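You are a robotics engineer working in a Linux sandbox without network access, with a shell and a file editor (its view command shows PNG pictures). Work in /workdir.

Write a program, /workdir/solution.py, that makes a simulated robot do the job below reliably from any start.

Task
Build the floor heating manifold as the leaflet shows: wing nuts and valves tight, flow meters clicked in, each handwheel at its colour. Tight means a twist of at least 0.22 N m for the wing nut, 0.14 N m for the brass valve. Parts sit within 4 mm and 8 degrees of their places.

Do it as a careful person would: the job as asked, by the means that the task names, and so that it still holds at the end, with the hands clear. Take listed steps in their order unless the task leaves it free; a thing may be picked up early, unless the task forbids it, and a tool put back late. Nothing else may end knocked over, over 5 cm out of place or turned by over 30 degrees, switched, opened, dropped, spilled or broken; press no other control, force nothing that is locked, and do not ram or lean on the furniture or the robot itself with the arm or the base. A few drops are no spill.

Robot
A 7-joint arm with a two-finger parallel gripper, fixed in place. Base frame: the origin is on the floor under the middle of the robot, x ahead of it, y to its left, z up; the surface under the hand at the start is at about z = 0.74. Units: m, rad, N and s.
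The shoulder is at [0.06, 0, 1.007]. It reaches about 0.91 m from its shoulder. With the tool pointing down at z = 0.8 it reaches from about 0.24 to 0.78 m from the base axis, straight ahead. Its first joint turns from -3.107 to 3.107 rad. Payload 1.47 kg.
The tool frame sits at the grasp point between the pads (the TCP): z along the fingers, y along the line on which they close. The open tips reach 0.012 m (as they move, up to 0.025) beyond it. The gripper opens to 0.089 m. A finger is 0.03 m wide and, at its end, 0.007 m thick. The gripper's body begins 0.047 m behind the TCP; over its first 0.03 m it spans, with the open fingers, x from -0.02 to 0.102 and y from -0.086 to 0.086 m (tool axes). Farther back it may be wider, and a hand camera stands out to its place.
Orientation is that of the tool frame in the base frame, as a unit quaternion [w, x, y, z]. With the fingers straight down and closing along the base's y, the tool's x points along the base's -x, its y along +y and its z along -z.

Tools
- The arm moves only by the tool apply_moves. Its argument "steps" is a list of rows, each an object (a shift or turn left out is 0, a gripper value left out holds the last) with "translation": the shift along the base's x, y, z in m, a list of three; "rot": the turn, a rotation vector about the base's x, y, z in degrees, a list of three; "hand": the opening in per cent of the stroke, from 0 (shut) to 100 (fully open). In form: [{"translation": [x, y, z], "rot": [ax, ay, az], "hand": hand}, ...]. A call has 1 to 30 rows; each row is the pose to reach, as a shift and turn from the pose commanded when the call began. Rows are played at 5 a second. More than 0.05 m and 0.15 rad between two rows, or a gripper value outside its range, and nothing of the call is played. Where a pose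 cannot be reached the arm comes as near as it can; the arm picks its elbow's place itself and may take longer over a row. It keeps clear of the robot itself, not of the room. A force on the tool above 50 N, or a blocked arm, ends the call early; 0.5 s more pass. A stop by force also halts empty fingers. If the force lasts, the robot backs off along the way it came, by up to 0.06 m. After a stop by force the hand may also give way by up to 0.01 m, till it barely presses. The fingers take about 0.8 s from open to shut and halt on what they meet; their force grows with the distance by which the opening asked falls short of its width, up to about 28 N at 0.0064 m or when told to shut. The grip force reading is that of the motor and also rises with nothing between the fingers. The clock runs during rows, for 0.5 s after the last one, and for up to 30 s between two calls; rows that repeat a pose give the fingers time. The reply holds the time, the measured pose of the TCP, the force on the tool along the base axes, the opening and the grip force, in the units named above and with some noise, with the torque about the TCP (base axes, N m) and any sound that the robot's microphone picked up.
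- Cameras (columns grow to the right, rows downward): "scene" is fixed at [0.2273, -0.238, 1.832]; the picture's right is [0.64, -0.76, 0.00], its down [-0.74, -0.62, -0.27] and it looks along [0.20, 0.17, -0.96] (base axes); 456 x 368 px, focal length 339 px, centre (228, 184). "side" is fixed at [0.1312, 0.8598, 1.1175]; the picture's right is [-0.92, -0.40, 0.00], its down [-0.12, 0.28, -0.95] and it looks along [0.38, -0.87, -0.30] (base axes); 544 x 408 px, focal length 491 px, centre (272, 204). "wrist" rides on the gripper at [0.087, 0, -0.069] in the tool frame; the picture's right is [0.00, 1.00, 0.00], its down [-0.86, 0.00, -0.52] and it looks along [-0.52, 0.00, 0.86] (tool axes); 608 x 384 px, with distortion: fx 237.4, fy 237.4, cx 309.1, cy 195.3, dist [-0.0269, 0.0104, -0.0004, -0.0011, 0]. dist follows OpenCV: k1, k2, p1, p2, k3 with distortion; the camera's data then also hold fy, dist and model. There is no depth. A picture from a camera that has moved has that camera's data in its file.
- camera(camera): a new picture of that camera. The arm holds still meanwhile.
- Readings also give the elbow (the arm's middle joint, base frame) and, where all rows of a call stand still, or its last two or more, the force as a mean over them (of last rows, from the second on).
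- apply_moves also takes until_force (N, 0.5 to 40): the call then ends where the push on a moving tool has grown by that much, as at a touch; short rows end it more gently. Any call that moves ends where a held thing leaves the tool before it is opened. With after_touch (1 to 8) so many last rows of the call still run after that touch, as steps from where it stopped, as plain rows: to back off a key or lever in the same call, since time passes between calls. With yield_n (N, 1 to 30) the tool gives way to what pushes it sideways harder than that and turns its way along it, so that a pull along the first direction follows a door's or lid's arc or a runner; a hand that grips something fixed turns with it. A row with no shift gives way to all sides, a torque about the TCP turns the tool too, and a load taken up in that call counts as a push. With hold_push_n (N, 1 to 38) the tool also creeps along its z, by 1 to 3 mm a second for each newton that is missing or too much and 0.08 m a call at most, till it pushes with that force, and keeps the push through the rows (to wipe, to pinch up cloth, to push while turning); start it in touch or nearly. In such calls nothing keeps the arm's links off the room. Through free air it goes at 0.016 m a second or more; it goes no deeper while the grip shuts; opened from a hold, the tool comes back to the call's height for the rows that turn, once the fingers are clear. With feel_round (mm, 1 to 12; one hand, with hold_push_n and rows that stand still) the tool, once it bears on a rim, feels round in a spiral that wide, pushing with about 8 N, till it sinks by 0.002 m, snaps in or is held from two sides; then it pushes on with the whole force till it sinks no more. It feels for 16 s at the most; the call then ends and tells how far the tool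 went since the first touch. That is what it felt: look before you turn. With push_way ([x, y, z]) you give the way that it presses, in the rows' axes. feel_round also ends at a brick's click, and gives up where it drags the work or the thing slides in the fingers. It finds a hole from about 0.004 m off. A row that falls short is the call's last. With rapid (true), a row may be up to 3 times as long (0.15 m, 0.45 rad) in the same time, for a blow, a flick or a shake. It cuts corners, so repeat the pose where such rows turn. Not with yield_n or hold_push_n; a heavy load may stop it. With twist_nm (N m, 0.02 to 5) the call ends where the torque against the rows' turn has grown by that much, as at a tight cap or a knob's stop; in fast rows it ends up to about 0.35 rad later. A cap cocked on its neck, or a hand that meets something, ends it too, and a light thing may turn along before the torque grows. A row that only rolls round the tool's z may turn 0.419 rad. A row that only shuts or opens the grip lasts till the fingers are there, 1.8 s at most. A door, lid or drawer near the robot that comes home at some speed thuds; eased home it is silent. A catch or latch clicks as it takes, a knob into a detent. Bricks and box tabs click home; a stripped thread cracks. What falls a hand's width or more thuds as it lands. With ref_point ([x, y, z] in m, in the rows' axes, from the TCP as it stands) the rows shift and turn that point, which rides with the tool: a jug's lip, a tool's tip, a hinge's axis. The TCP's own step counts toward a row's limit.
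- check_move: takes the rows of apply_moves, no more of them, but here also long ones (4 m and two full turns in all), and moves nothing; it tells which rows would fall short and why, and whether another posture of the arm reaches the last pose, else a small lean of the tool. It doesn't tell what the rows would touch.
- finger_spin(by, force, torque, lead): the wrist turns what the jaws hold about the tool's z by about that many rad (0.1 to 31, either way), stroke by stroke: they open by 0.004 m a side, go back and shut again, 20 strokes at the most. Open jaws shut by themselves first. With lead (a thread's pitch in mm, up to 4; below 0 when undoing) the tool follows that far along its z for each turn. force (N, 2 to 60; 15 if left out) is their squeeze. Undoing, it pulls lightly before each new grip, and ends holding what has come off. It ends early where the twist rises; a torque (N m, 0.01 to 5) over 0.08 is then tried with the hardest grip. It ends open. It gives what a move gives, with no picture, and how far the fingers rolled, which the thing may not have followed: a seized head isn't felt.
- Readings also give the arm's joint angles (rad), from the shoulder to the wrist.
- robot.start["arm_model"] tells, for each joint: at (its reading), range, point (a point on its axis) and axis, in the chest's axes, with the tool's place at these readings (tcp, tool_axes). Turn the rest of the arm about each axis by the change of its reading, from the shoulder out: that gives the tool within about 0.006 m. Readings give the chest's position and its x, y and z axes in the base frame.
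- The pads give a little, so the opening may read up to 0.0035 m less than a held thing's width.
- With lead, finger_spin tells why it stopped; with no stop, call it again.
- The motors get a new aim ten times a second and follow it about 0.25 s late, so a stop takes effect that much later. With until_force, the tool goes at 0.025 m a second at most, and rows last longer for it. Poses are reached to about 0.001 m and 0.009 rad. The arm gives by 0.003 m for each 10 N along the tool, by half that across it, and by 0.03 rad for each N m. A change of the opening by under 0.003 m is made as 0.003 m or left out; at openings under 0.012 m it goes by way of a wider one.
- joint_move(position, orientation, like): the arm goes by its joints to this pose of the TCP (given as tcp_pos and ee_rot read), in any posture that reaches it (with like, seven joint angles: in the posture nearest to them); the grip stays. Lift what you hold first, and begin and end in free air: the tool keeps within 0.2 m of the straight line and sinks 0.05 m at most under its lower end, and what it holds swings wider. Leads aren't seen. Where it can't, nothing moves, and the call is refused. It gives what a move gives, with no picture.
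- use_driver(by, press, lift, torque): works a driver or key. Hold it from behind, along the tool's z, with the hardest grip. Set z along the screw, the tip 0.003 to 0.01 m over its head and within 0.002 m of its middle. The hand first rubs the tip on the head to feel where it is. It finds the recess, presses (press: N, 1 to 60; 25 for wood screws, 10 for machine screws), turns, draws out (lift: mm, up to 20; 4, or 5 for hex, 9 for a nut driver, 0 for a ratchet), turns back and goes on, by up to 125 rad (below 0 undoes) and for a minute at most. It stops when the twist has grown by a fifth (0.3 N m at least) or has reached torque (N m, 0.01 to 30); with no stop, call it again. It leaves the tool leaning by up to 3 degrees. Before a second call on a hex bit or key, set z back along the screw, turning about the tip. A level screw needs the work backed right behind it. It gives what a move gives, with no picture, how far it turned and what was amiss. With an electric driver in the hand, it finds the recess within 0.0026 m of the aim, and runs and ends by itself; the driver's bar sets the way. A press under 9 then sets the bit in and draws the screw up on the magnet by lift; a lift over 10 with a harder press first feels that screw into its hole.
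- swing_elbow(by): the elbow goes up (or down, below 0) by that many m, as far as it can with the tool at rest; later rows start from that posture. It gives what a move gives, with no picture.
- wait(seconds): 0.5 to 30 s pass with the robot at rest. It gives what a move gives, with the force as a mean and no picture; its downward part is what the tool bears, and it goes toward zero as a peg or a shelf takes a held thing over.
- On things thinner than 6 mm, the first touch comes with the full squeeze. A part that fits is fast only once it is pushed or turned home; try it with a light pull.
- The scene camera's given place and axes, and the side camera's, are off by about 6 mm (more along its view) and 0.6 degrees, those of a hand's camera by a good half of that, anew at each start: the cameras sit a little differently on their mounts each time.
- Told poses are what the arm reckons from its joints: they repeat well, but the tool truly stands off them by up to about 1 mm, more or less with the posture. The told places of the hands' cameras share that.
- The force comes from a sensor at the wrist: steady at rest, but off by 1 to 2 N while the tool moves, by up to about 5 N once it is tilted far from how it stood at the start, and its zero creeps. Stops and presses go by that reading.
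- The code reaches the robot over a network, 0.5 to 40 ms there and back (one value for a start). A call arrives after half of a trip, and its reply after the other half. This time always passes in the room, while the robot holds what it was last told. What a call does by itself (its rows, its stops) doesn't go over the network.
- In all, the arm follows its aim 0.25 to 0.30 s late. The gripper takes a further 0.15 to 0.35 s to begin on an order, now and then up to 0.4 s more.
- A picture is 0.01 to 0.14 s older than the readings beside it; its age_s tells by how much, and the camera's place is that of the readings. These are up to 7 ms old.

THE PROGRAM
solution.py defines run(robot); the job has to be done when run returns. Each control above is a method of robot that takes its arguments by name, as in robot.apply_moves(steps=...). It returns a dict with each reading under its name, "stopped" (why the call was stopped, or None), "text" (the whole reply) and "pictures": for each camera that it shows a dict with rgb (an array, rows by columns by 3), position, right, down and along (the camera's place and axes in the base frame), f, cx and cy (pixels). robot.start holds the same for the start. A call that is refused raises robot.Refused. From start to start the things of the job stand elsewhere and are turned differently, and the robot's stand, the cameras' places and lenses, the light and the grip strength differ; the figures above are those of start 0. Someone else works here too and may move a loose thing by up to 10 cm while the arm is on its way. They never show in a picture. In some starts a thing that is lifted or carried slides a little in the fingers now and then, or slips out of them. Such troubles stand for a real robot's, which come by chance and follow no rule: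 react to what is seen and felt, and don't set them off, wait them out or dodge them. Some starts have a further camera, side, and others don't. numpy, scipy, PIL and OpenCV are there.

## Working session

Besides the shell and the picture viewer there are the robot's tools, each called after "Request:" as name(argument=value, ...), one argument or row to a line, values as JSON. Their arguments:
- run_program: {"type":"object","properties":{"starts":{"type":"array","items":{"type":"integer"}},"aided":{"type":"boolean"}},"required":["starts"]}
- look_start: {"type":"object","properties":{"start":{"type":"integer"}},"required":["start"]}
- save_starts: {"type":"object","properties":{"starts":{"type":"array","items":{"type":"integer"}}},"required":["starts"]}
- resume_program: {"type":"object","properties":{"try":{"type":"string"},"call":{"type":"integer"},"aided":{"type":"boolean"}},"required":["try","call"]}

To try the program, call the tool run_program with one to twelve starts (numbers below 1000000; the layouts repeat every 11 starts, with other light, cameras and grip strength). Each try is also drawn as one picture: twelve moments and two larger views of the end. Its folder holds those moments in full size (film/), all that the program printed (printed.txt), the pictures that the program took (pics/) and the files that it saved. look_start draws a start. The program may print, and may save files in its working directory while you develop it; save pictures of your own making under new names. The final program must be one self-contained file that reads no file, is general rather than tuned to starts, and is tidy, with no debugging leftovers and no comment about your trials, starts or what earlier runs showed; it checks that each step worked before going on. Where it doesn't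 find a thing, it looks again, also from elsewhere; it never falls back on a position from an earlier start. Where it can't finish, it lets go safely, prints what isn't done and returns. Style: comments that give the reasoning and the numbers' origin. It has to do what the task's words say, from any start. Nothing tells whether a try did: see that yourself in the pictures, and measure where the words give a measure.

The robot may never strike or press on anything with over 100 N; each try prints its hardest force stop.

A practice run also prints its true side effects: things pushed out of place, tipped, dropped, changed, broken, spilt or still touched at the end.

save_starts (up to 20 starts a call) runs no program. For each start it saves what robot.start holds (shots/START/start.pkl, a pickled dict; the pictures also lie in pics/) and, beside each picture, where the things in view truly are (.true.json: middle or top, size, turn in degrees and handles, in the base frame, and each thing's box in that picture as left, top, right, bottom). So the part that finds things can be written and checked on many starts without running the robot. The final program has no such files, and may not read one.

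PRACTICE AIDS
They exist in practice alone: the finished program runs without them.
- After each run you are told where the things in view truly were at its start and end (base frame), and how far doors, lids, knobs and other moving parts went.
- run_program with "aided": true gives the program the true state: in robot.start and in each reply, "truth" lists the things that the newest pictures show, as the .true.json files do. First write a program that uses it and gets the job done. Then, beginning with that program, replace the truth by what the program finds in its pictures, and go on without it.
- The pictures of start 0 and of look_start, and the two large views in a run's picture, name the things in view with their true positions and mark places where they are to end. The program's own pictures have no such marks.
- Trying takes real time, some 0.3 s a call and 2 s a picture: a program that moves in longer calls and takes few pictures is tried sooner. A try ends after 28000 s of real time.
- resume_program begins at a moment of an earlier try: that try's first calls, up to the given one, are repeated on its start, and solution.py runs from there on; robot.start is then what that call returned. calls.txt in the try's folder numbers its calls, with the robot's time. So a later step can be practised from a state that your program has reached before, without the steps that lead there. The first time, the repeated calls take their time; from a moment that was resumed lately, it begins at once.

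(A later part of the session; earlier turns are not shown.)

```bash
cd /workdir && cat src/i_job.py; cat ls.py
```

```text
# ---------------------------------------------------------------- the job

# Heights in mm: of each part's origin over the table once it is built in, and how far above that it first touches.
SEATED = {"bar": 51, "strap": 68, "nut": 74, "meter": 70.5, "valve": 70, "wheel": 96}
ENTRY = {"bar": 12, "strap": 14, "nut": 8, "meter": 6.5, "valve": 7, "wheel": 12}
PITCH = {"nut": 1.25, "valve": 1.5}
TIGHT = {"nut": 0.22, "valve": 0.14}
FIRM = 36  # N: push fits take up to 35, and the robot stops at 50
# Where a part is tried next if it does not go in: rings 1.3 mm apart, about the play of the ports and holes.
OFFSETS = [0 * Z] + [turn(Z * (a + 15 * r) * DEG) @ X * 1.3 * r * MM for r in (1, 2) for a in range(0, 360, 60)]


class Job:
    """Builds the manifold in the leaflet's order."""

    def __init__(self, robot):
        self.arm = Arm(robot)
        self.bench = Bench(self.arm)
        self.planner = Planner(self.bench)
        self.taken_from = None  # the held part's pose before it was lifted
        self.in_doubt = False  # something went wrong, and the bench has not been looked at since
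        self.balked = False  # the held part did not meet the table where it should
        self.regripped = False  # the seat in question has been tried before, with another grip

    def build(self):
        bench = self.bench
        bench.take_stock()
        red, blue = [self.install(kind, bench.board @ Pose(p=Y * y * MM))
                     for kind, y in (("red bar", BAR_ROW), ("blue bar", -BAR_ROW))]
        for kind, x in product(("strap", "nut"), STUDS):
            self.install(kind, bench.board @ Pose(p=X * x * MM))
        for kind, bar in ("meter", red), ("valve", blue):
            self.measure(bar)
            parts = [self.install(kind, bar.pose @ Pose(p=X * x * MM), bar) for x in STATIONS]
        for colour, valve in zip(bench.colours, parts):
            self.install(f"{colour} wheel", valve.pose, valve)

    def install(self, kind, place, base=None):
        """Brings a part of this kind to its seat over the place. Whatever goes wrong, it looks again and retries.

        The base is the part that it goes into or onto."""
        bench = self.bench
        seat = Pose(place.R, np.r_[place.p[:2], bench.table + SEATED[family(kind)] * MM])
        patience, self.regripped = 20, False
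        while patience > 0:
            things = []
            try:
                if self.in_doubt:
                    self.let_go()
                    bench.search(kind, self.arm.pose.p)
                    self.in_doubt = False
                things = [t for t in bench.things if t.kind == kind and t.loose]
                self.advance(things, seat, base)
            except (Trouble, self.arm.robot.Refused) as trouble:
                print(f"{kind}: {trouble}; looking again")
                self.in_doubt = True
            for thing in things:
                if not thing.loose:
                    return thing
            patience -= 1 if things else 5  # searching the whole bench in vain is not worth many repeats
        raise Hopeless(f"a {kind} could not be built in")

    def advance(self, things, seat, base):
        """Takes the most convenient of these parts one move nearer to the seat, or clears the way to one of them."""
        bench, planner = self.bench, self.planner
        plan = planner.best(things, seat)
        sweep = None if plan else planner.shove(things)
        if sweep:
            return self.shove(*sweep)
        plan = plan or planner.best(bench.neighbours(things), seat)
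        if plan is None:
            bench.forget(things)  # they may have been mismeasured
            raise Trouble("none is in reach")
        plan = self.pick(plan, seat)
        if plan and plan.purpose == "build" and plan.thing in things:
            self.fasten(seat, base)
        if bench.held:
            self.put_down(["lay"] if plan.purpose == "lay" else ["stand", "lay"])
            if plan.thing.is_long and plan.purpose == "lay":  # it rolls on into its next rest
                bench.forget([plan.thing])
                bench.search(plan.thing.kind, plan.thing.middle)

    # ------------------------------------------------------------ fetching

    def shove(self, thing, start, shift):
        """Sweeps a part out of its corner with the shut fingers, and looks where it has come to rest."""
        arm, bench = self.arm, self.bench
        bench.failures.append((thing.middle, start.R))
        arm.fingers(0)
        bench.travel(start.back(HOVER))
        arm.reach(start, 0.7 * MM, pace=5 * MM, until_force=6)
        arm.step(shift, pace=5 * MM, until_force=15)
        arm.step(-0.1 * shift)
        arm.reach(arm.pose.back(HOVER))
        bench.forget([thing])
        bench.search(thing.kind, thing.middle + shift)

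    def pick(self, plan, seat):
        """Takes the part up after a last look at it from close by; returns the plan as it then stands, if any."""
        arm, bench, thing = self.arm, self.bench, plan.thing
        tool = thing.pose @ plan.grasp.tool
        bench.failures.append((thing.middle, tool.R))  # struck out again once the part is in the air
        arm.fingers(plan.grasp.opening)
        bench.travel(tool.back(HOVER))
        if not bench.confirm(thing):
            bench.forget([thing])
            raise Trouble("it is not where it was")
        bench.failures.pop()
        plan = self.planner.best([thing], seat)
        if plan is None:
            return None
        tool, grasp, self.taken_from = thing.pose @ plan.grasp.tool, plan.grasp, thing.pose
        bench.failures.append((thing.middle, tool.R))
        if abs(arm.opening - grasp.opening) > 2 * MM:
            arm.fingers(grasp.opening)
        if norm(turn_vector(tool.R @ arm.pose.R.T)) > 0.3:
            bench.travel(tool.back(HOVER))
        arm.reach(tool.back(30 * MM), 1.2 * MM)
        try:
            arm.reach(tool, 0.8 * MM, pace=5 * MM, until_force=6)
        except Trouble:
            if norm(arm.pose.p - tool.p) > 3 * MM:  # nearer than that, the tips have only met the table
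                raise
        arm.fingers(0)
        # The pads centre the part between them; what the hand is off in the other two directions stays.
        off = tool.inv()(arm.pose.p) * [1, 0, 1]
        bench.held, bench.grasp = thing, grasp._replace(tool=grasp.tool @ Pose(p=off))
        if not self.holds() or bench.grasp_is_off() or arm.step(Z * 25 * MM, pace=8 * MM) or not self.holds():
            if arm.opening > 2 * MM:
                arm.step(Z * (tool.p[2] - arm.pose.p[2]), pace=2 * MM, until_force=3)
                self.release(grasp.opening)
            bench.forget([thing])
            raise Trouble("it is not in the fingers as it should be")
        bench.failures.pop()
        return plan

    def holds(self):
        """The opening reads up to 3.5 mm less than the width, and a hexagon may turn from its corners to its flats."""
        return -5 * MM < self.arm.opening - self.bench.grasp.width < 4 * MM

    def put_down(self, purposes):
        """Sets the held part on the table; it is lowered till it touches."""
        arm, bench, thing = self.arm, self.bench, self.bench.held
        bench.load_has_slid()
        for _ in range(3):
            goal = self.planner.resting_place(purposes) or self.taken_from
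            bench.travel((goal @ bench.grasp.tool).shifted(Z * 28 * MM))
            if arm.opening < 2 * MM:
                raise Trouble("it has slipped out")
            if not bench.load_has_slid():
                break
        touched = arm.step(-Z * 40 * MM, pace=2 * MM, until_force=3)
        # A part slides by up to 6 mm in the fingers; a touch much earlier than that is on something else.
        # A strap that comes down on its end turns in the pads without a push worth the name.
        # If it goes the same way on another spot, it is the part that hangs askew, and it is let go all the same.
        early = self.holds() and (arm.pose @ bench.grasp.tool.inv()).p[2] > goal.p[2] + 14 * MM
        self.balked = not self.balked and (early if touched else not thing.is_long)
        if self.balked:
            bench.failures.append((goal.p, arm.pose.R))
            raise Trouble("the spot is not free")
        # What leans a little settles on its foot.
        thing.pose = arm.pose @ bench.grasp.tool.inv()
        R = turn(Z * heading(goal.R[:, 0])) if thing.upright else goal.R
        drop = (thing.shape.corners @ R[2]).min() - (thing.shape.corners @ goal.R[2]).min()
        self.release(bench.grasp.opening, Pose(R, np.r_[thing.pose.p[:2], goal.p[2] - drop]))

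    def release(self, opening, pose=None):
        """Opens the fingers and draws them back along their length. The pose is the one that the part then takes."""
        arm, bench = self.arm, self.bench
        bench.held.pose, bench.held = pose or arm.pose @ bench.grasp.tool.inv(), None
        arm.fingers(opening)
        arm.reach(arm.pose.back(45 * MM).shifted(Z * 5 * MM), pace=12 * MM)

    def let_go(self):
        """Frees the hand after something went wrong; what it still holds is put down, or left where it sticks."""
        arm, bench = self.arm, self.bench
        if bench.held and arm.opening < 2 * MM:
            bench.forget([bench.held])
            bench.held = None
        arm.raise_elbow()
        if not bench.held:
            arm.step(-arm.pose.R[:, 2] * 30 * MM, pace=10 * MM)
        elif arm.step(Z * 25 * MM, pace=3 * MM, until_force=10):
            self.release(bench.grasp.opening)
        else:
            self.put_down(["stand", "lay"])

    # ------------------------------------------------------------ fastening

    def measure(self, bar):
        """The ports' places follow from the bar's, which has some play in its saddles."""
        views = [view for x in (-0.05, 0.05) for view in
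                 self.bench.gaze(bar.pose((x, 0, 0)), [(0, -25, 0.2), (70 * np.sign(x), -10, 0.2)])]
        for size in 1, 0.3:
            fit(bar, views, self.bench.others(bar), size * on_table(2 * MM, 0.01))

    def fasten(self, seat, base):
        """Builds the held part in; if it does not go, it is still in the hand afterwards.

        It may have slid down in the fingers on the way, so its height is felt rather than reckoned.
        If it misses all round the inner ring it has more likely slid aside, so the outer ring waits for a new grip."""
        arm, bench, thing = self.arm, self.bench, self.bench.held
        kind, self.planner.obstacles = family(thing.kind), bench.obstacles()
        goal = self.planner.seat_for(thing, bench.grasp, seat)
        if goal is None:
            return
        tool, above = goal @ bench.grasp.tool, Z * (ENTRY[kind] + 9) * MM
        bench.travel(tool.shifted(above + Z * 12 * MM))
        if base:
            arm.reach(tool.shifted(above), MM)
            tool = tool.shifted(bench.drift(base, bench.look()))
        offsets, self.regripped = OFFSETS if self.regripped else OFFSETS[:7], True
        for offset in offsets:
            if not self.holds():
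                raise Trouble("it is not in the fingers as it should be")
            arm.reach(tool.shifted(offset + above), 0.6 * MM)
            if self.engage(kind, tool.p[2]):
                return self.finish(thing, kind, goal, tool)
            arm.step(Z * ((tool.p + above)[2] - arm.pose.p[2]), pace=3 * MM)
        arm.step(Z * 20 * MM, pace=5 * MM)

    def finish(self, thing, kind, goal, tool):
        """Makes the engaged part fast and lets go of it. It stays loose until it is known to sit right."""
        arm, bench = self.arm, self.bench
        if kind in PITCH:
            self.tighten(kind, tool)
        thing.loose = kind in ("bar", "strap", "wheel")
        yaw = heading((arm.pose @ bench.grasp.tool.inv()).R[:, 0])
        self.release(bench.grasp.width + 12 * MM, Pose(turn(Z * yaw), goal.p))
        if kind == "wheel":
            self.press_home(thing)
        elif thing.loose:
            if not bench.confirm(thing):
                raise Trouble("it is not to be seen in its place")
            # The task allows 4 mm and 8 degrees; the picture is good to 1 mm and 1 degree.
            thing.loose = norm(thing.pose.p - goal.p) > 3 * MM or norm(turn_vector(thing.pose.R @ goal.R.T)) > 5 * DEG

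    def press(self, force, height):
        """Pushes down with this force on what should stop the hand at this height; then takes the load off.

        The arm gives way by 0.55 mm for each newton. At 7 mm a second the stop comes some 4 N late."""
        arm = self.arm
        arm.step(Z * (height - 2 * MM - arm.pose.p[2]), pace=1.4 * MM, until_force=2)
        aim = height - (4 + 0.6 * force) * MM
        stopped, text = arm.step(Z * (aim - arm.pose.p[2]), pace=1.4 * MM, until_force=force), arm.text
        if not stopped:
            arm.step(Z * (arm.pose.p[2] - aim))
        return text

    def engage(self, kind, height):
        """Tries the held part on its seat, where the hand would stand at this height. Tells whether it went in."""
        if kind in PITCH:
            return self.start_thread()
        if kind == "meter":
            return "snap" in self.press(FIRM, height)
        # The 9 N are a bar's weight and a light push; a wheel is pushed as hard as the pads can be trusted to hold.
        self.press(18 if kind == "wheel" else 9, height)
        return self.arm.pose.p[2] < height + (ENTRY[kind] - 3.5) * MM

    def press_home(self, wheel):
        """A wheel can slip in the pads before it is home, so the shut fingertips press on it and feel its height."""
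        arm = self.arm
        arm.fingers(0)
        top = Pose(arm.pose.R, wheel.pose(Z * 22 * MM)).back(fingertip(0))
        arm.reach(top.back(14 * MM), MM)
        self.press(FIRM, top.p[2])
        wheel.loose = abs(arm.pose.p[2] - top.p[2]) > 2.5 * MM
        arm.reach(top.back(30 * MM))
        if wheel.loose:
            raise Trouble("it does not sit on its valve")

    def start_thread(self):
        """Turns the part under a light push; a thread that has caught then holds against a pull."""
        arm = self.arm
        arm.step(-Z * 17 * MM, pace=MM, until_force=2)
        arm.step(spin=-Z * (2.6 - arm.joints[6]), hold_push_n=4)
        arm.step(Z * 4.5 * MM, pace=1.5 * MM)
        if arm.force[2] < -2.5:
            arm.step(-Z * 2.7 * MM)
            return True
        arm.step(Z * 4 * MM)
        arm.step(spin=Z * (arm.joints[6] + 2.1))
        return False

    def tighten(self, kind, tool):
        """Half turns, after which both the wings and the hexagon lie in the pads as before.

        Once the twist rises, it goes on in small steps to twice what is asked, as the reading includes friction."""
        arm = self.arm
        for _ in range(20):
            arm.fingers(0.052 if kind == "nut" else 0.036)
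            too_high = arm.pose.p[2] - tool.p[2] - (ENTRY[kind] - 1) * MM  # the part had slid down in the fingers
            if too_high > MM:
                arm.step(-Z * too_high, pace=2 * MM, until_force=5)
            arm.step(spin=Z * np.pi)
            arm.fingers(0)
            if arm.opening < self.bench.grasp.width - 5 * MM:
                raise Trouble("it has come off the thread")
            if arm.step(-Z * PITCH[kind] * MM / 2, -Z * np.pi, twist_nm=TIGHT[kind]):
                for _ in range(24):
                    if arm.joints[6] > 2.9:
                        break
                    arm.step(spin=-Z * 2 * DEG)
                    if arm.torque[2] > 2 * TIGHT[kind]:
                        return
        raise Hopeless(f"a {kind} does not get tight")

    # ------------------------------------------------------------ ending

    def stand_clear(self):
        """Puts down what the hand may still hold, and lifts the hand well away from everything."""
        arm, bench = self.arm, self.bench
        for _ in range(3):
            try:
                if bench.held:
                    self.let_go()
                return arm.reach(bench.raised(arm.pose, 0.25)[0] or arm.pose)
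            except (Trouble, self.arm.robot.Refused) as trouble:
                print(f"The hand is not clear yet: {trouble}.")

    def undone(self):
        done = [thing.kind for thing in self.bench.things if not thing.loose]
        return [f"{count - done.count(kind)} x {kind}" for kind, count in PARTS.items()
                if kind != "rack" and done.count(kind) < count]


def run(robot):
    job = Job(robot)
    try:
        job.build()
    except (Trouble, Hopeless, robot.Refused) as trouble:
        print(f"Giving up: {trouble}.")
    job.stand_clear()
    print(f"Not built in: {', '.join(job.undone())}." if job.undone() else "The manifold is complete.")
import sys,glob,re
# ls.py RUNPREFIX [from to | regex] : summary, the calls in a range, or a grep (at most 45 lines)
out=[]
def clean(l): return re.sub(r'<install|<build|<run|look<_look<|<fasten|; [a-z]* wheel[^;]*|; rack[^;]*|until_|\'|stops so far: \d+(, the hardest at \d+ N)?( / )?|; looking again','',l).replace('  ',' ').strip()[:150]
for run in sorted(glob.glob(f'runs/{sys.argv[1]}*')):
    L=open(run+'/log.txt').read().split('\n'); n=0
    if len(sys.argv)>2 and sys.argv[2].isdigit():
        a,b=int(sys.argv[2]),int(sys.argv[3])
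        for l in L:
            m=re.match(r'\s+#(\d+)',l); n=int(m.group(1)) if m else n
            if a<=n<=b and (len(sys.argv)>4 or 'STOP' in l or 'swing<travel' not in l and 'reach<travel' not in l): out.append(clean(l))
    elif len(sys.argv)>2:
        for l in L:
            m=re.match(r'\s+#(\d+)',l); n=int(m.group(1)) if m else n
            if re.search(sys.argv[2],l): out.append(run[14:]+': '+('' if m else '%d '%n)+clean(l))
    else:
        o=[];tries=0;picks=0;last=None
        for l in L:
            m=re.match(r'\s+#(\d+)',l); n=int(m.group(1)) if m else n
            if re.search(r'(press<lower|press<click|press<engage|start_thread<fasten|start_thread<engage).*until_force.: 2\}',l): tries+=1
            if l.startswith('confirm'): picks+=1
            if l.startswith('install DONE'): o.append('%s%d/%d'%(l.split()[2][0] if 'wheel' not in l and 'bar' not in l else 'w' if 'wheel' in l else 'b',picks,tries)); tries=picks=0; last=None
            if 'TROUBLE' in l or 'Error' in l:
                t=clean(l).replace('TROUBLE ','')[:60]; o.append('<#%d %s>'%(n,t) if t!=last else '<%d>'%n); last=t
        out.append(run[5:]+' '+' '.join(o)[:900])
print('\n'.join(out[:45])+('\n... %d more'%(len(out)-45) if len(out)>45 else ''))
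```

```bash
cd /workdir && python3 dr.py 030_start158 900 | cut -c1-900; python3 ls.py 030_start158 480 545 | tail -42; cat rv.py rv2.py z_debug.py
```

```text
030_start158 
  DROP meter rise 293,85,152 =>p50(294,83,36 y-9 t0) c(293,84,37 t0 0.68) build 
  DROP meter swing 220,96,172 =>p55(159,182,11 y112 t90) c(393,153,12 t99 0.97) stand 
  DROP meter swing 480,-36,137 =>p61(159,182,11 y112 t90) c(159,181,12 t99 0.78) stand 
  DROP meter swing 372,-1,135 =>p67(348,-28,11 y157 t97) c(113,186,12 t99 0.98) stand c(499,-133,28 t0 0.74) build DONE c(552,33,12 t99 1.00) lay c(-298,-23,12 t99 0.99) stand c(500,-133,28 t0 0.75) build DONE <none is in reach>+++++++++++++++++++
#485 t828 reach<_reach<pick [534.1 24.1 60.3] q7 0.32 F [0.7 -0.5 0.0] Tz 0.00 o 39.1
#486 t830 reach<_reach<pick {force: 6} [541.5 26.9 30.2] q7 0.32 F [0.6 -0.4 0.1] Tz 0.00 o 39.1
#487 t832 fingers<pick<_pick [541.5 26.8 30.3] q7 0.32 F [0.6 -0.4 0.4] Tz 0.00 o 24.5
#488 pic 78 grasp_is_off
grasp_is_off False 0.07 (0.1s)
#489 t833 pick<_pick<advance [541.1 27.4 55.7] q7 0.32 F [0.8 -0.5 -0.4] Tz 0.00 o 24.5
#490 pic 79 load_has_slid
load_has_slid False 0.66 0.76 0.77 (0.1s)
resting_place [-275.0 -10.0 16.6] tilt 99 (0.2s)
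#494 pic 80 load_has_slid
load_has_slid False 0.72 0.87 0.89 (0.1s)
#495 t844 put_down<advance {force: 3} [-288.4 -17.2 30.7] q7 -1.93 F [0.9 -0.4 0.8] Tz 0.00 o 24.5 STOP
#496 t846 fingers<release<put_down [-288.5 -17.2 30.7] q7 -1.93 F [0.7 -0.2 0.4] Tz 0.01 o 38.4
#497 t848 reach<_reach<release [-276.9 -11.6 79.1] q7 -1.91 F [0.6 -0.2 0.3] Tz 0.00 o 38.4
best meter [-299.4 -23.1 12.1] tilt 99 cost 11.9 w 25.0 open 39.0 stand (0.8s)
#498 t849 fingers<pick<_pick [-277.1 -11.8 78.8] q7 -1.91 F [0.7 -0.1 0.1] Tz 0.00 o 38.4
#502 pic 81 confirm
confirm meter [-298.4 -23.7 12.1] tilt 99 True score 0.99 seen 1.00 (0.1s)
best meter [-298.4 -23.7 12.1] tilt 99 cost 11.9 w 25.0 open 39.0 stand (0.6s)
#503 t856 reach<_reach<pick [-313.7 -32.4 58.1] q7 -0.90 F [0.7 -0.5 0.0] Tz 0.01 o 38.4
#504 t858 reach<_reach<pick {force: 6} [-301.0 -24.9 31.4] q7 -0.89 F [0.7 -0.5 0.2] Tz 0.02 o 38.4
#505 t859 fingers<pick<_pick [-301.0 -24.9 31.4] q7 -0.89 F [0.9 -0.4 0.2] Tz 0.02 o 24.8
#506 pic 82 grasp_is_off
grasp_is_off False 0.38 (0.1s)
#507 t861 pick<_pick<advance [-301.3 -24.6 56.8] q7 -0.92 F [0.7 -0.6 -0.4] Tz 0.02 o 24.8
#508 pic 83 load_has_slid
load_has_slid False 0.71 0.81 0.81 (0.1s)
resting_place [500.0 -135.0 0.0] tilt 0 (0.4s)
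#512 pic 84 load_has_slid
load_has_slid False 0.72 0.77 0.78 (0.1s)
#513 t875 put_down<advance {force: 3} [510.4 -150.4 27.0] q7 -2.31 F [1.0 -0.1 1.0] Tz 0.15 o 24.8 STOP
#514 t877 fingers<release<put_down [510.3 -150.3 27.0] q7 -2.31 F [0.9 0.0 0.5] Tz 0.15 o 38.4
#515 t878 reach<_reach<release [532.7 -186.0 47.3] q7 -2.26 F [1.0 0.1 0.4] Tz 0.14 o 38.4
best meter [499.6 -134.1 28.5] tilt 0 cost 0.0 w 15.5 open 29.5 build (0.1s)
#516 t880 fingers<pick<_pick [532.6 -186.0 47.3] q7 -2.26 F [1.0 0.1 0.5] Tz 0.14 o 29.6
#520 pic 85 confirm
confirm meter [500.0 -133.3 28.5] tilt 0 True score 0.75 seen 1.00 (0.1s)
best meter [500.0 -133.3 28.5] tilt 0 cost 0.0 w 15.5 open 29.5 build (0.1s)
#521 t887 reach<_reach<pick [499.5 -132.7 82.8] q7 0.00 F [0.8 -0.2 0.1] Tz 0.00 o 29.6
#522 t889 reach<_reach<pick {force: 6} [500.1 -133.6 53.2] q7 -0.01 F [0.7 -0.3 0.2] Tz 0.00 o 29.6
#523 t891 fingers<pick<_pick [500.1 -133.6 53.1] q7 -0.01 F [0.6 -0.2 0.2] Tz 0.00 o 15.3
... 25 more
from sol_plain import *
import pickle,glob,sys
from dbg import stack,draw,crop
def load(run):
    run=sorted(glob.glob(f'runs/{run}'))[-1]; V=pickle.load(open(run+'/views.pkl','rb')); P=sorted(glob.glob(run+'/pics/*_wrist.png'),key=lambda p:int(p.split('/')[-1].split('_')[0]))
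    P=P[-len(V):]
    for d,p in zip(V,P): d['file']=p
    return {d['pic']:d for d in V}
def view(d,read=True):
    v=View.__new__(View); v.rgb=cv2.imread(d['file'])[...,::-1].astype('f4'); v.camera=Pose(*d['camera']); v.tool=Pose(*d['tool']); v.opening=d['opening']; v.f=d['f']; v.centre=d['centre']; v.dist=d['dist']
    T=[];h=None
    for k,R,p,l,held in d['things']:
        t=Thing(k,Pose(R,p),l); T.append(t)
        if held: h=t; t.pose=v.tool@Pose(*d['grasp'][:2]).inv()
    if read and d['colour'] is not None: read_picture(v,d['colour'])
    return v,T,h
if __name__=='__main__':
    D=load(sys.argv[1]); ims=[]; zoom=sys.argv[2]=='z'
    for n in sys.argv[3:]:
        v,T,h=view(D[int(n)],False)
        im=draw(v,[t for t in T if t.kind not in('leaflet',)],3 if zoom else 1 if len(sys.argv)>7 else 2)
        if zoom: im=im[450:1050,612:1212]
        im=np.ascontiguousarray(im); cv2.putText(im,n+' '+D[int(n)]['who'],(5,20),0,0.7,(0,0,255),2); ims.append(im)
    c=3 if zoom or len(ims)>4 else 2
    stack([ims[i:i+c] for i in range(0,len(ims),c)])
from rv import *
# rv2.py z|w run:pic ...
ims=[]; zoom=sys.argv[1]=='z'; C={}
for a in sys.argv[2:]:
    r,n=a.split(':'); D=C.setdefault(r,None) or load(r if '_' in r else '*_start'+r); C[r]=D
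    v,T,h=view(D[int(n)],False)
    im=draw(v,[t for t in T if t.kind not in('leaflet',)],3 if zoom else 1 if len(sys.argv)>3 else 2)
    if zoom: im=cv2.resize(im[450:1050,612:1212],(400,400),interpolation=cv2.INTER_AREA)
    im=np.ascontiguousarray(im); cv2.putText(im,a.split('start')[-1]+' '+D[int(n)]['who'],(5,20),0,0.7,(0,0,255),2); ims.append(im)
c=3 if zoom else 2
stack([ims[i:i+c] for i in range(0,len(ims),c)])


# ---- debugging only
import sys as _sys, time as _time, pickle as _pickle, traceback as _tb
_log = open('log.txt', 'w'); _S = {'n': 0, 'pic': 0, 'truth': None, 'job': None, 't': 0}
def L(*a):
    _log.write(' '.join(map(str, a)) + '\n'); _log.flush()
def _f(v, k=1000, d=1): return '[' + ' '.join(('%.' + str(d) + 'f') % (x * k) for x in v) + ']'
def _b(p):
    b = getattr(_S['job'].bench, 'board', None) if _S['job'] else None
    return _f(b.inv()(p) if b else p)
_SKIP = ('t', 'tcp_pos', 'ee_rot', 'contact_force', 'wrist_torque', 'opening', 'grasp_force', 'joint angles', 'elbow', 'chest position', 'chest axes', "joints allow a turn about the tool's z of", 'mean force')
_T = []
class _Robot:
    def __init__(s, r): s.r = r; s.start = r.start; s.Refused = r.Refused
    def __getattr__(s, name):
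        def call(**kw):
            f = _sys._getframe(1); who = []
            while f and len(who) < 3:
                if f.f_code.co_name not in ('step', 'wrapped', '<listcomp>'): who.append(f.f_code.co_name)
                f = f.f_back
            try: r = getattr(s.r, name)(**kw)
            except s.Refused as e:
                L('   REFUSED', name, e); raise
            _S['n'] += 1
            if r.get('truth'): _S['truth'] = r['truth']
            if name == 'camera':
                _S['pic'] += 1; L('  #%d pic %d' % (_S['n'], _S['pic']), '<'.join(who))
                j = _S['job']
                if r.get('truth') and j and j.bench.held:
                    h = j.bench.held; m = (j.arm.pose @ j.bench.grasp.tool.inv())(h.shape.middle)
                    for t in (r['truth']['things'] if isinstance(r['truth'], dict) else r['truth']):
                        if norm(np.array(t['centre']) - m) < 0.02: L('     truth in tool', _f(j.arm.pose.R.T @ (np.array(t['centre']) - m)), 'tilt', t['tilt'], 'believed %.0f' % (np.arccos(np.clip((j.arm.pose @ j.bench.grasp.tool.inv()).R[2, 2], -1, 1)) / DEG))
                if r.get('truth'): _T.append((_S['pic'], r['truth']))
                return r
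            _S['t'] = r['t']
            extra = ' / '.join(x[:110] for x in r['text'].split('\n') if x.split(':')[0] not in _SKIP and 'changed by as much' not in x)
            L('  #%d t%.0f' % (_S['n'], r['t']), '<'.join(who), {k: v for k, v in kw.items() if k not in ('steps', 'position', 'orientation', 'like')} or '', _b(np.array(r['tcp_pos'])), 'q7 %.2f' % r['joint angles'][6] if not r['stopped'] or 'until_force' in kw or 'twist_nm' in kw else _f(r['joint angles'], 1), 'F', _f(r['contact_force'], 1), 'Tz %.2f' % r['wrist_torque'][2], 'o %.1f' % (r['opening'] * 1000), 'STOP' if r['stopped'] else '', extra)
            return r
        return call
def _wrap(cls, name, say):
    f = getattr(cls, name)
    def wrapped(self, *a, **k):
        t0 = _time.process_time()
        try: r = f(self, *a, **k)
        except (Trouble, Hopeless) as e:
            L(name, 'TROUBLE', e); raise
        L(name, say(self, a, r), '(%.1fs)' % (_time.process_time() - t0)); return r
    setattr(cls, name, wrapped)
def _th(t): return '%s %s tilt %.0f' % (t.kind, _b(t.middle), np.arccos(np.clip(t.pose.R[2, 2], -1, 1)) / DEG)
_wrap(Planner, 'best', lambda s, a, p: p and '%s cost %.1f w %.1f open %.1f %s' % (_th(p.thing), p.cost, p.grasp.width * 1000, p.grasp.opening * 1000, p.purpose))
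_wrap(Bench, 'confirm', lambda s, a, r: '%s %s score %.2f seen %.2f' % (_th(a[0]), r, *_S['fit']))
_wrap(Bench, 'update', lambda s, a, r: 'missing %s; ' % s.missing() + '; '.join(_th(t) + ' %.2f' % getattr(t, 'score', 0) for t in s.things if t.loose))
_wrap(Bench, 'take_stock', lambda s, a, r: 'board %s %.2f mount %s colours %s' % (_f(s.board.p), heading(s.board.R[:, 0]) / DEG, _f(s.mount.p), s.colours))
_wrap(Job, 'install', lambda s, a, r: 'DONE %s t=%.0f' % (_th(r), _S['t']))
_wrap(Job, 'measure', lambda s, a, r: '%s yaw %.2f score %.2f' % (_th(a[0]), heading(s.bench.board.R.T @ a[0].pose.R[:, 0]) / DEG, _S['fit'][0]))
_wrap(Bench, 'drift', lambda s, a, r: '%s score %.2f seen %.2f' % (_f(s.board.R.T @ r), *_S['fit']))
_wrap(Bench, 'grasp_is_off', lambda s, a, r: '%s %.2f' % (r, max(_S['fits'][-3:])))
_wrap(Bench, 'load_has_slid', lambda s, a, r: '%s %s' % (r, ' '.join('%.2f' % x for x in _S['fits'][-3:])))
_wrap(Planner, 'resting_place', lambda s, a, r: r and '%s tilt %.0f' % (_b(r.p), np.arccos(np.clip(r.R[2, 2], -1, 1)) / DEG))
def print(*a):
    import builtins; L('TROUBLE' if 'again' in str(a) else 'PRINT', *a)
    if 'again' not in str(a): builtins.print(*a)
_fit0 = fit
def fit(*a, **k):
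    _S['fit'] = _fit0(*a, **k); _S.setdefault('fits', []).append(_S['fit'][0]); return _S['fit']
_look0 = Bench.look; _views = []
def _look(s):
    v = _look0(s)
    _views.append(dict(n=_S['n'], pic=_S['pic'], camera=(v.camera.R, v.camera.p), tool=(v.tool.R, v.tool.p), opening=v.opening, f=v.f, centre=v.centre, dist=v.dist, colour=s.table_colour,
        things=[(t.kind, t.pose.R, t.pose.p, t.loose, t is s.held) for t in s.things], grasp=s.held and (s.grasp.tool.R, s.grasp.tool.p, s.grasp.width), who=_sys._getframe(1).f_code.co_name))
    return v
Bench.look = _look
_init0 = Job.__init__
def _init(s, robot):
    _init0(s, robot); _S['job'] = s
Job.__init__ = _init
_run0 = run
def run(robot):
    try: _run0(_Robot(robot))
    except Exception: print(_tb.format_exc()[-500:]); L(_tb.format_exc())
    _pickle.dump(_views, open('views.pkl', 'wb')); _pickle.dump(_T, open('truth.pkl', 'wb')); print('end t=%.0f calls %d cpu %.0f' % (_S['t'], _S['n'], _time.process_time()))
_wrap(Search, 'tumbled', lambda s, a, r: '%s at %s -> %s' % (a[0], _b(a[1]), r and _th(r[0]) + ' %.2f' % r[0].score))
```

```bash
cd /workdir && python3 ls.py 030_start158 'update|tumbled|best|shove' | tail -32 | cut -c1-200; sed -n 150,214p src/e_find.py; sed -n 1,30p src/g_bench.py
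```

```text
158: 131 best nut [449.5 -84.7 10.5] tilt 0 cost 0.1 w 16.0 open 30.0 build (0.0s)
158: 136 best nut [449.6 -85.3 10.5] tilt 0 cost 0.1 w 16.0 open 30.0 build (0.0s)
158: 221 best nut [256.8 -157.6 8.0] tilt 90 cost 13.4 w 42.0 open 56.0 stand (0.2s)
158: 225 best nut [256.9 -157.4 8.0] tilt 90 cost 13.3 w 42.0 open 56.0 stand (0.2s)
158: 252 best nut [449.5 -84.4 10.5] tilt 0 cost 0.1 w 16.0 open 30.0 build (0.0s)
158: 257 best nut [449.6 -85.0 10.5] tilt 0 cost 0.1 w 16.0 open 30.0 build (0.0s)
158: 334 best meter [346.5 84.5 37.5] tilt 0 cost 0.0 w 15.5 open 29.5 build (0.1s)
158: 337 best meter [347.4 84.6 37.5] tilt 0 cost 0.0 w 15.5 open 29.5 build (0.1s)
158: 354 best meter [292.4 84.4 37.5] tilt 0 cost 0.0 w 15.5 open 29.5 build (0.1s)
158: 359 best meter [293.5 84.8 37.5] tilt 0 cost 0.0 w 15.5 open 29.5 build (0.1s)
158: 375 update missing {}; meter [394.2 154.8 12.1] tilt 99 0.83; meter [124.1 167.0 12.1] tilt 99 0.60; valve [438.2 72.9 15.0] tilt 71 0.63; valve [375.4 -2
158: 375 best meter [293.6 83.9 37.5] tilt 0 cost 0.0 w 15.5 open 29.5 build (0.1s)
158: 378 best meter [293.7 84.4 37.5] tilt 0 cost 0.0 w 15.5 open 29.5 build (0.1s)
158: 395 update missing {}; meter [393.6 155.6 12.1] tilt 99 0.83; valve [438.2 73.5 15.0] tilt 71 0.63; valve [374.6 -21.4 11.7] tilt 90 0.62; valve [325.6 -1
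158: 395 best meter [393.6 155.6 12.1] tilt 99 cost 12.0 w 25.0 open 39.0 stand (0.9s)
158: 399 best meter [393.9 153.5 12.1] tilt 99 cost 12.1 w 25.0 open 39.0 stand (0.7s)
158: 417 update missing {}; valve [438.1 71.5 15.0] tilt 71 0.63; valve [375.0 -23.1 11.7] tilt 90 0.62; valve [325.7 -12.8 11.7] tilt 90 0.59; valve [235.7 -1
158: 417 best meter [159.2 181.4 12.1] tilt 99 cost 12.5 w 25.0 open 39.0 stand (0.7s)
158: 421 best meter [159.4 181.6 12.1] tilt 99 cost 13.5 w 25.0 open 31.0 stand (0.4s)
158: 440 update missing {}; valve [437.7 72.4 15.0] tilt 71 0.63; valve [379.6 -24.9 11.7] tilt 90 0.62; valve [324.0 -11.8 11.7] tilt 90 0.59; valve [235.6 -1
158: 440 best meter [113.9 186.7 12.1] tilt 99 cost 11.9 w 25.0 open 39.0 stand (1.0s)
158: 444 best meter [113.1 186.9 12.1] tilt 99 cost 11.9 w 25.0 open 39.0 stand (0.6s)
158: 457 best meter [500.6 -134.3 28.5] tilt 0 cost 0.0 w 15.5 open 29.5 build (0.1s)
158: 462 best meter [499.1 -133.8 28.5] tilt 0 cost 0.0 w 15.5 open 29.5 build (0.1s)
158: 479 best meter [550.7 33.1 12.1] tilt 99 cost 20.7 w 25.0 open 39.0 lay (1.8s)
158: 484 best meter [552.3 33.0 12.1] tilt 99 cost 20.7 w 25.0 open 39.0 lay (0.4s)
158: 497 best meter [-299.4 -23.1 12.1] tilt 99 cost 11.9 w 25.0 open 39.0 stand (0.8s)
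158: 502 best meter [-298.4 -23.7 12.1] tilt 99 cost 11.9 w 25.0 open 39.0 stand (0.6s)
158: 515 best meter [499.6 -134.1 28.5] tilt 0 cost 0.0 w 15.5 open 29.5 build (0.1s)
158: 520 best meter [500.0 -133.3 28.5] tilt 0 cost 0.0 w 15.5 open 29.5 build (0.1s)
158: 534 best None (4.8s)
... 58 more

        for size, kept in (2.5, 20), (2, 10), (1.2, 5), (0.6, 1):
            for thing in trials:
                for _ in range(4):
                    thing.pose = thing.pose.shifted(-Z * clearance(thing))
                thing.score = fit(thing, self.views, self.things, size * freedom)[0]
                thing.score -= 0.04 * max(0, abs(clearance(thing)) / MM - 2)
            trials = sorted(trials, key=lambda t: -t.score)[:kept]
        return trials

    def leaflet(self):
        """The leaflet, by its lower edge: paper just behind the edge, table before it and beyond its ends."""
        cell = 5 * MM
        plan, trials = self.plan(PAPER, 0, cell), []
        kernel = np.zeros((121, 121), np.float32)
        kernel[54:66, 10:111], kernel[60:66, 18:103] = -1, 1
        for angle in range(-40, 41, 2):
            turned = cv2.warpAffine(kernel, cv2.getRotationMatrix2D((60, 60), -angle, 1), (121, 121))
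            response = cv2.filter2D(plan, -1, turned / (kernel > 0).sum(), borderType=cv2.BORDER_CONSTANT)
            response[:int(-self.low[1] / cell)] = -1  # it stands behind the board
            trials.append((response.max(), angle, cv2.minMaxLoc(response)[3]))
        score, angle, at = max(trials)
        place = Pose(turn(Z * angle * DEG), np.r_[self.low + cell * np.array(at), 0])
        return [Thing("leaflet", self.board @ place, False)] if score > 0.25 else []

    def table_top(self):
        """Places 25 mm apart, and how far each lies within what surely is table: bare for 50 mm all round."""
        places = self.grid(0, 25 * MM).reshape(-1, 3)
        margins = inset(places, self.outline(105, 0.68))
        return places[margins > 0], margins[margins > 0]

    def best_views(self, thing, count=3):
        views = [v for v in self.views if v.shows(thing.middle[None])[0]]
        return sorted(views, key=lambda v: norm(v.camera.p - thing.middle))[:count]

    def support(self, point):
        """The height of the wooden top under this point, 0 on the bare table."""
        for thing in self.things:
            foot = thing.pose.inv()(point) * [1, 1, 0]
            if thing.kind in ("board", "rack") and thing.shape.distance(foot[None])[0] <= 0:
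                return thing.shape.hulls[0].max_bound[2]
        return 0.0

    def in_rack(self, thing):
        return any(t.kind == "rack" and norm(t.pose(RACK_HOLES) - thing.pose.p, axis=1).min() < 4 * MM
                   for t in self.things)

    def settle(self, thing):
        """Refines the pose; a part may also lean on something, if that fits clearly better."""
        views, others = self.best_views(thing), [t for t in self.things if t is not thing]
        angle = min(0.1, 2.5 * MM / thing.shape.radius)
        score = fit(thing, views, others, on_table(1.5 * MM, angle))[0]
        if len(views) < 2 or thing.kind == "rack" or self.in_rack(thing):
            return score
        leaning, freedom = Thing(thing.kind, thing.pose), np.diag([angle] * 3 + [1.5 * MM] * 3)
        freedom[:3, :3] += (0.1 - angle) * np.outer(thing.length, thing.length)  # a long thing may well have rolled
        for size in 2, 1.5, 0.7:
            fit(leaning, views, others, size * freedom, 6, 90)
        under_table = self.board.p[2] - leaning.pose(thing.shape.corners)[:, 2].min()
        leaning.pose = leaning.pose.shifted(Z * max(0, under_table))
        better = fit(leaning, views, others, on_table(1.5 * MM, angle))[0]
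        if better < score + 0.09:
            return score
        thing.pose = leaning.pose
        return better - 0.05


# ---------------------------------------------------------------- the bench

# The hand camera in the tool's frame, as the robot's data give it; it looks straight down at a tilt of -31 degrees.
CAMERA = Pose(np.array([[0, 1, 0], [-0.856, 0, -0.517], [-0.517, 0, 0.856]]).T, (0.087, 0, -0.069))
PARTS = {"rack": 1, "red bar": 1, "blue bar": 1, "strap": 2, **{f"{name} wheel": 1 for name in WHEEL_COLOURS},
         "meter": 4, "valve": 4, "nut": 2}
# The least score that counts as a find: plain bright shapes match better than glass and gleaming metal do.
LEAST = {"rack": 0.8, "bar": 0.58, "strap": 0.8, "wheel": 0.72, "meter": 0.52, "valve": 0.46, "nut": 0.55}
# A part that has fallen may lie on the bars, 68 mm up; a bar also in or on the saddles, a strap with its lips
# hanging down. A nut up there could not be told from the steel under it.
PERCHES = {"bar": (32, 45, 68), "strap": (59, 68), "nut": ()}
# From 0.36 m up the camera sees 0.9 x 0.4 m, so these places round the board cover the bench with a wide overlap.
SURVEY = [(-0.33, 0, 0), (0, -0.12, 0), (0.3, -0.12, 0), (0.36, 0.05, 0), (0.15, 0.12, 0)]


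class Bench:
    """What stands on the table, as the hand camera has seen it, and safe ways through it."""

    def __init__(self, arm):
        self.arm, self.kinematics = arm, arm.kinematics
        self.table, self.mount, self.table_colour = 0.74, Pose(), None
        self.board, self.colours = None, None  # its pose, and the colour that the label at each station calls for
        self.places, self.margins = None, None  # spots on the table, and how far each is from its edge
        self.things, self.held, self.grasp = [], None, None
        self.failures = []  # where a part was and how the hand stood in each try that went wrong

    def others(self, thing):
        return [t for t in self.things if t is not thing]
```

```bash
cd /workdir && awk '/#534/{f=1} f' runs/030_start158/log.txt | grep -E '^(update|tumbled|best|TROUBLE)' | head -8 | cut -c1-520; echo; awk '/#622/{f=1} f' runs/030_start160/log.txt | grep -E '^(update|tumbled|best|TROUBLE)' | head -5 | cut -c1-520; python3 rv2.py w 030_start158:67 030_start158:88 030_start160:75 030_start160:104; sed -n 30,40p src/g_bench.py
```

```text
best None (4.8s)
best None (6.9s)
TROUBLE meter: none is in reach; looking again
update missing {}; rack [319.5 55.0 8.0] tilt 0 0.99; yellow wheel [310.3 -118.5 11.0] tilt 0 0.99; green wheel [188.9 -76.4 11.0] tilt 0 0.98; orange wheel [400.3 -165.9 11.0] tilt 0 0.98; purple wheel [259.9 -93.6 11.0] tilt 0 1.01; valve [437.7 72.4 15.0] tilt 71 0.63; valve [379.7 -23.2 11.7] tilt 90 0.62; valve [323.8 -10.2 11.7] tilt 90 0.59; valve [235.8 -10.8 11.7] tilt 90 0.55; meter [347.3 -28.1 12.1] tilt 99 0.84 (3.2s)
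best None (4.3s)
best None (6.9s)
TROUBLE meter: none is in reach; looking again
update missing {}; rack [319.6 55.1 8.0] tilt 0 0.99; yellow wheel [311.0 -118.5 11.0] tilt 0 0.99; green wheel [189.5 -76.6 11.0] tilt 0 0.98; orange wheel [400.3 -165.9 11.0] tilt 0 0.98; purple wheel [260.2 -93.7 11.0] tilt 0 1.01; valve [437.7 72.4 15.0] tilt 71 0.63; valve [379.5 -23.0 11.7] tilt 90 0.62; valve [323.9 -10.0 11.7] tilt 90 0.59; valve [236.3 -10.7 11.7] tilt 90 0.55; meter [347.6 -28.1 12.1] tilt 99 0.86 (3.2s)

best None (4.8s)
best None (7.1s)
TROUBLE meter: none is in reach; looking again
update missing {'orange wheel': 1}; rack [320.1 54.9 8.0] tilt 0 1.05; yellow wheel [362.4 -168.0 11.0] tilt 0 0.98; green wheel [199.0 -114.0 11.0] tilt 0 1.02; purple wheel [255.6 -37.9 11.0] tilt 0 1.01; valve [388.0 -19.7 11.7] tilt 90 0.68; valve [330.8 -24.3 11.7] tilt 90 0.62; valve [203.7 -35.7 11.7] tilt 90 0.59; valve [293.1 25.5 28.0] tilt 0 0.55; meter [358.9 -30.0 12.1] tilt 99 0.78 (3.5s)
best None (4.8s)
        return [t for t in self.things if t is not thing]

    def neighbours(self, things):
        """The other loose parts within a hand's width of these."""
        return [t for t in self.things if t.loose and t.kind != "rack" and t not in things
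                and any(norm(t.middle - other.middle) < t.shape.radius + 60 * MM for other in things)]

    def obstacles(self, but=None):
        return Obstacles(self.table, self.others(but or self.held))

    def inward(self, point):
```

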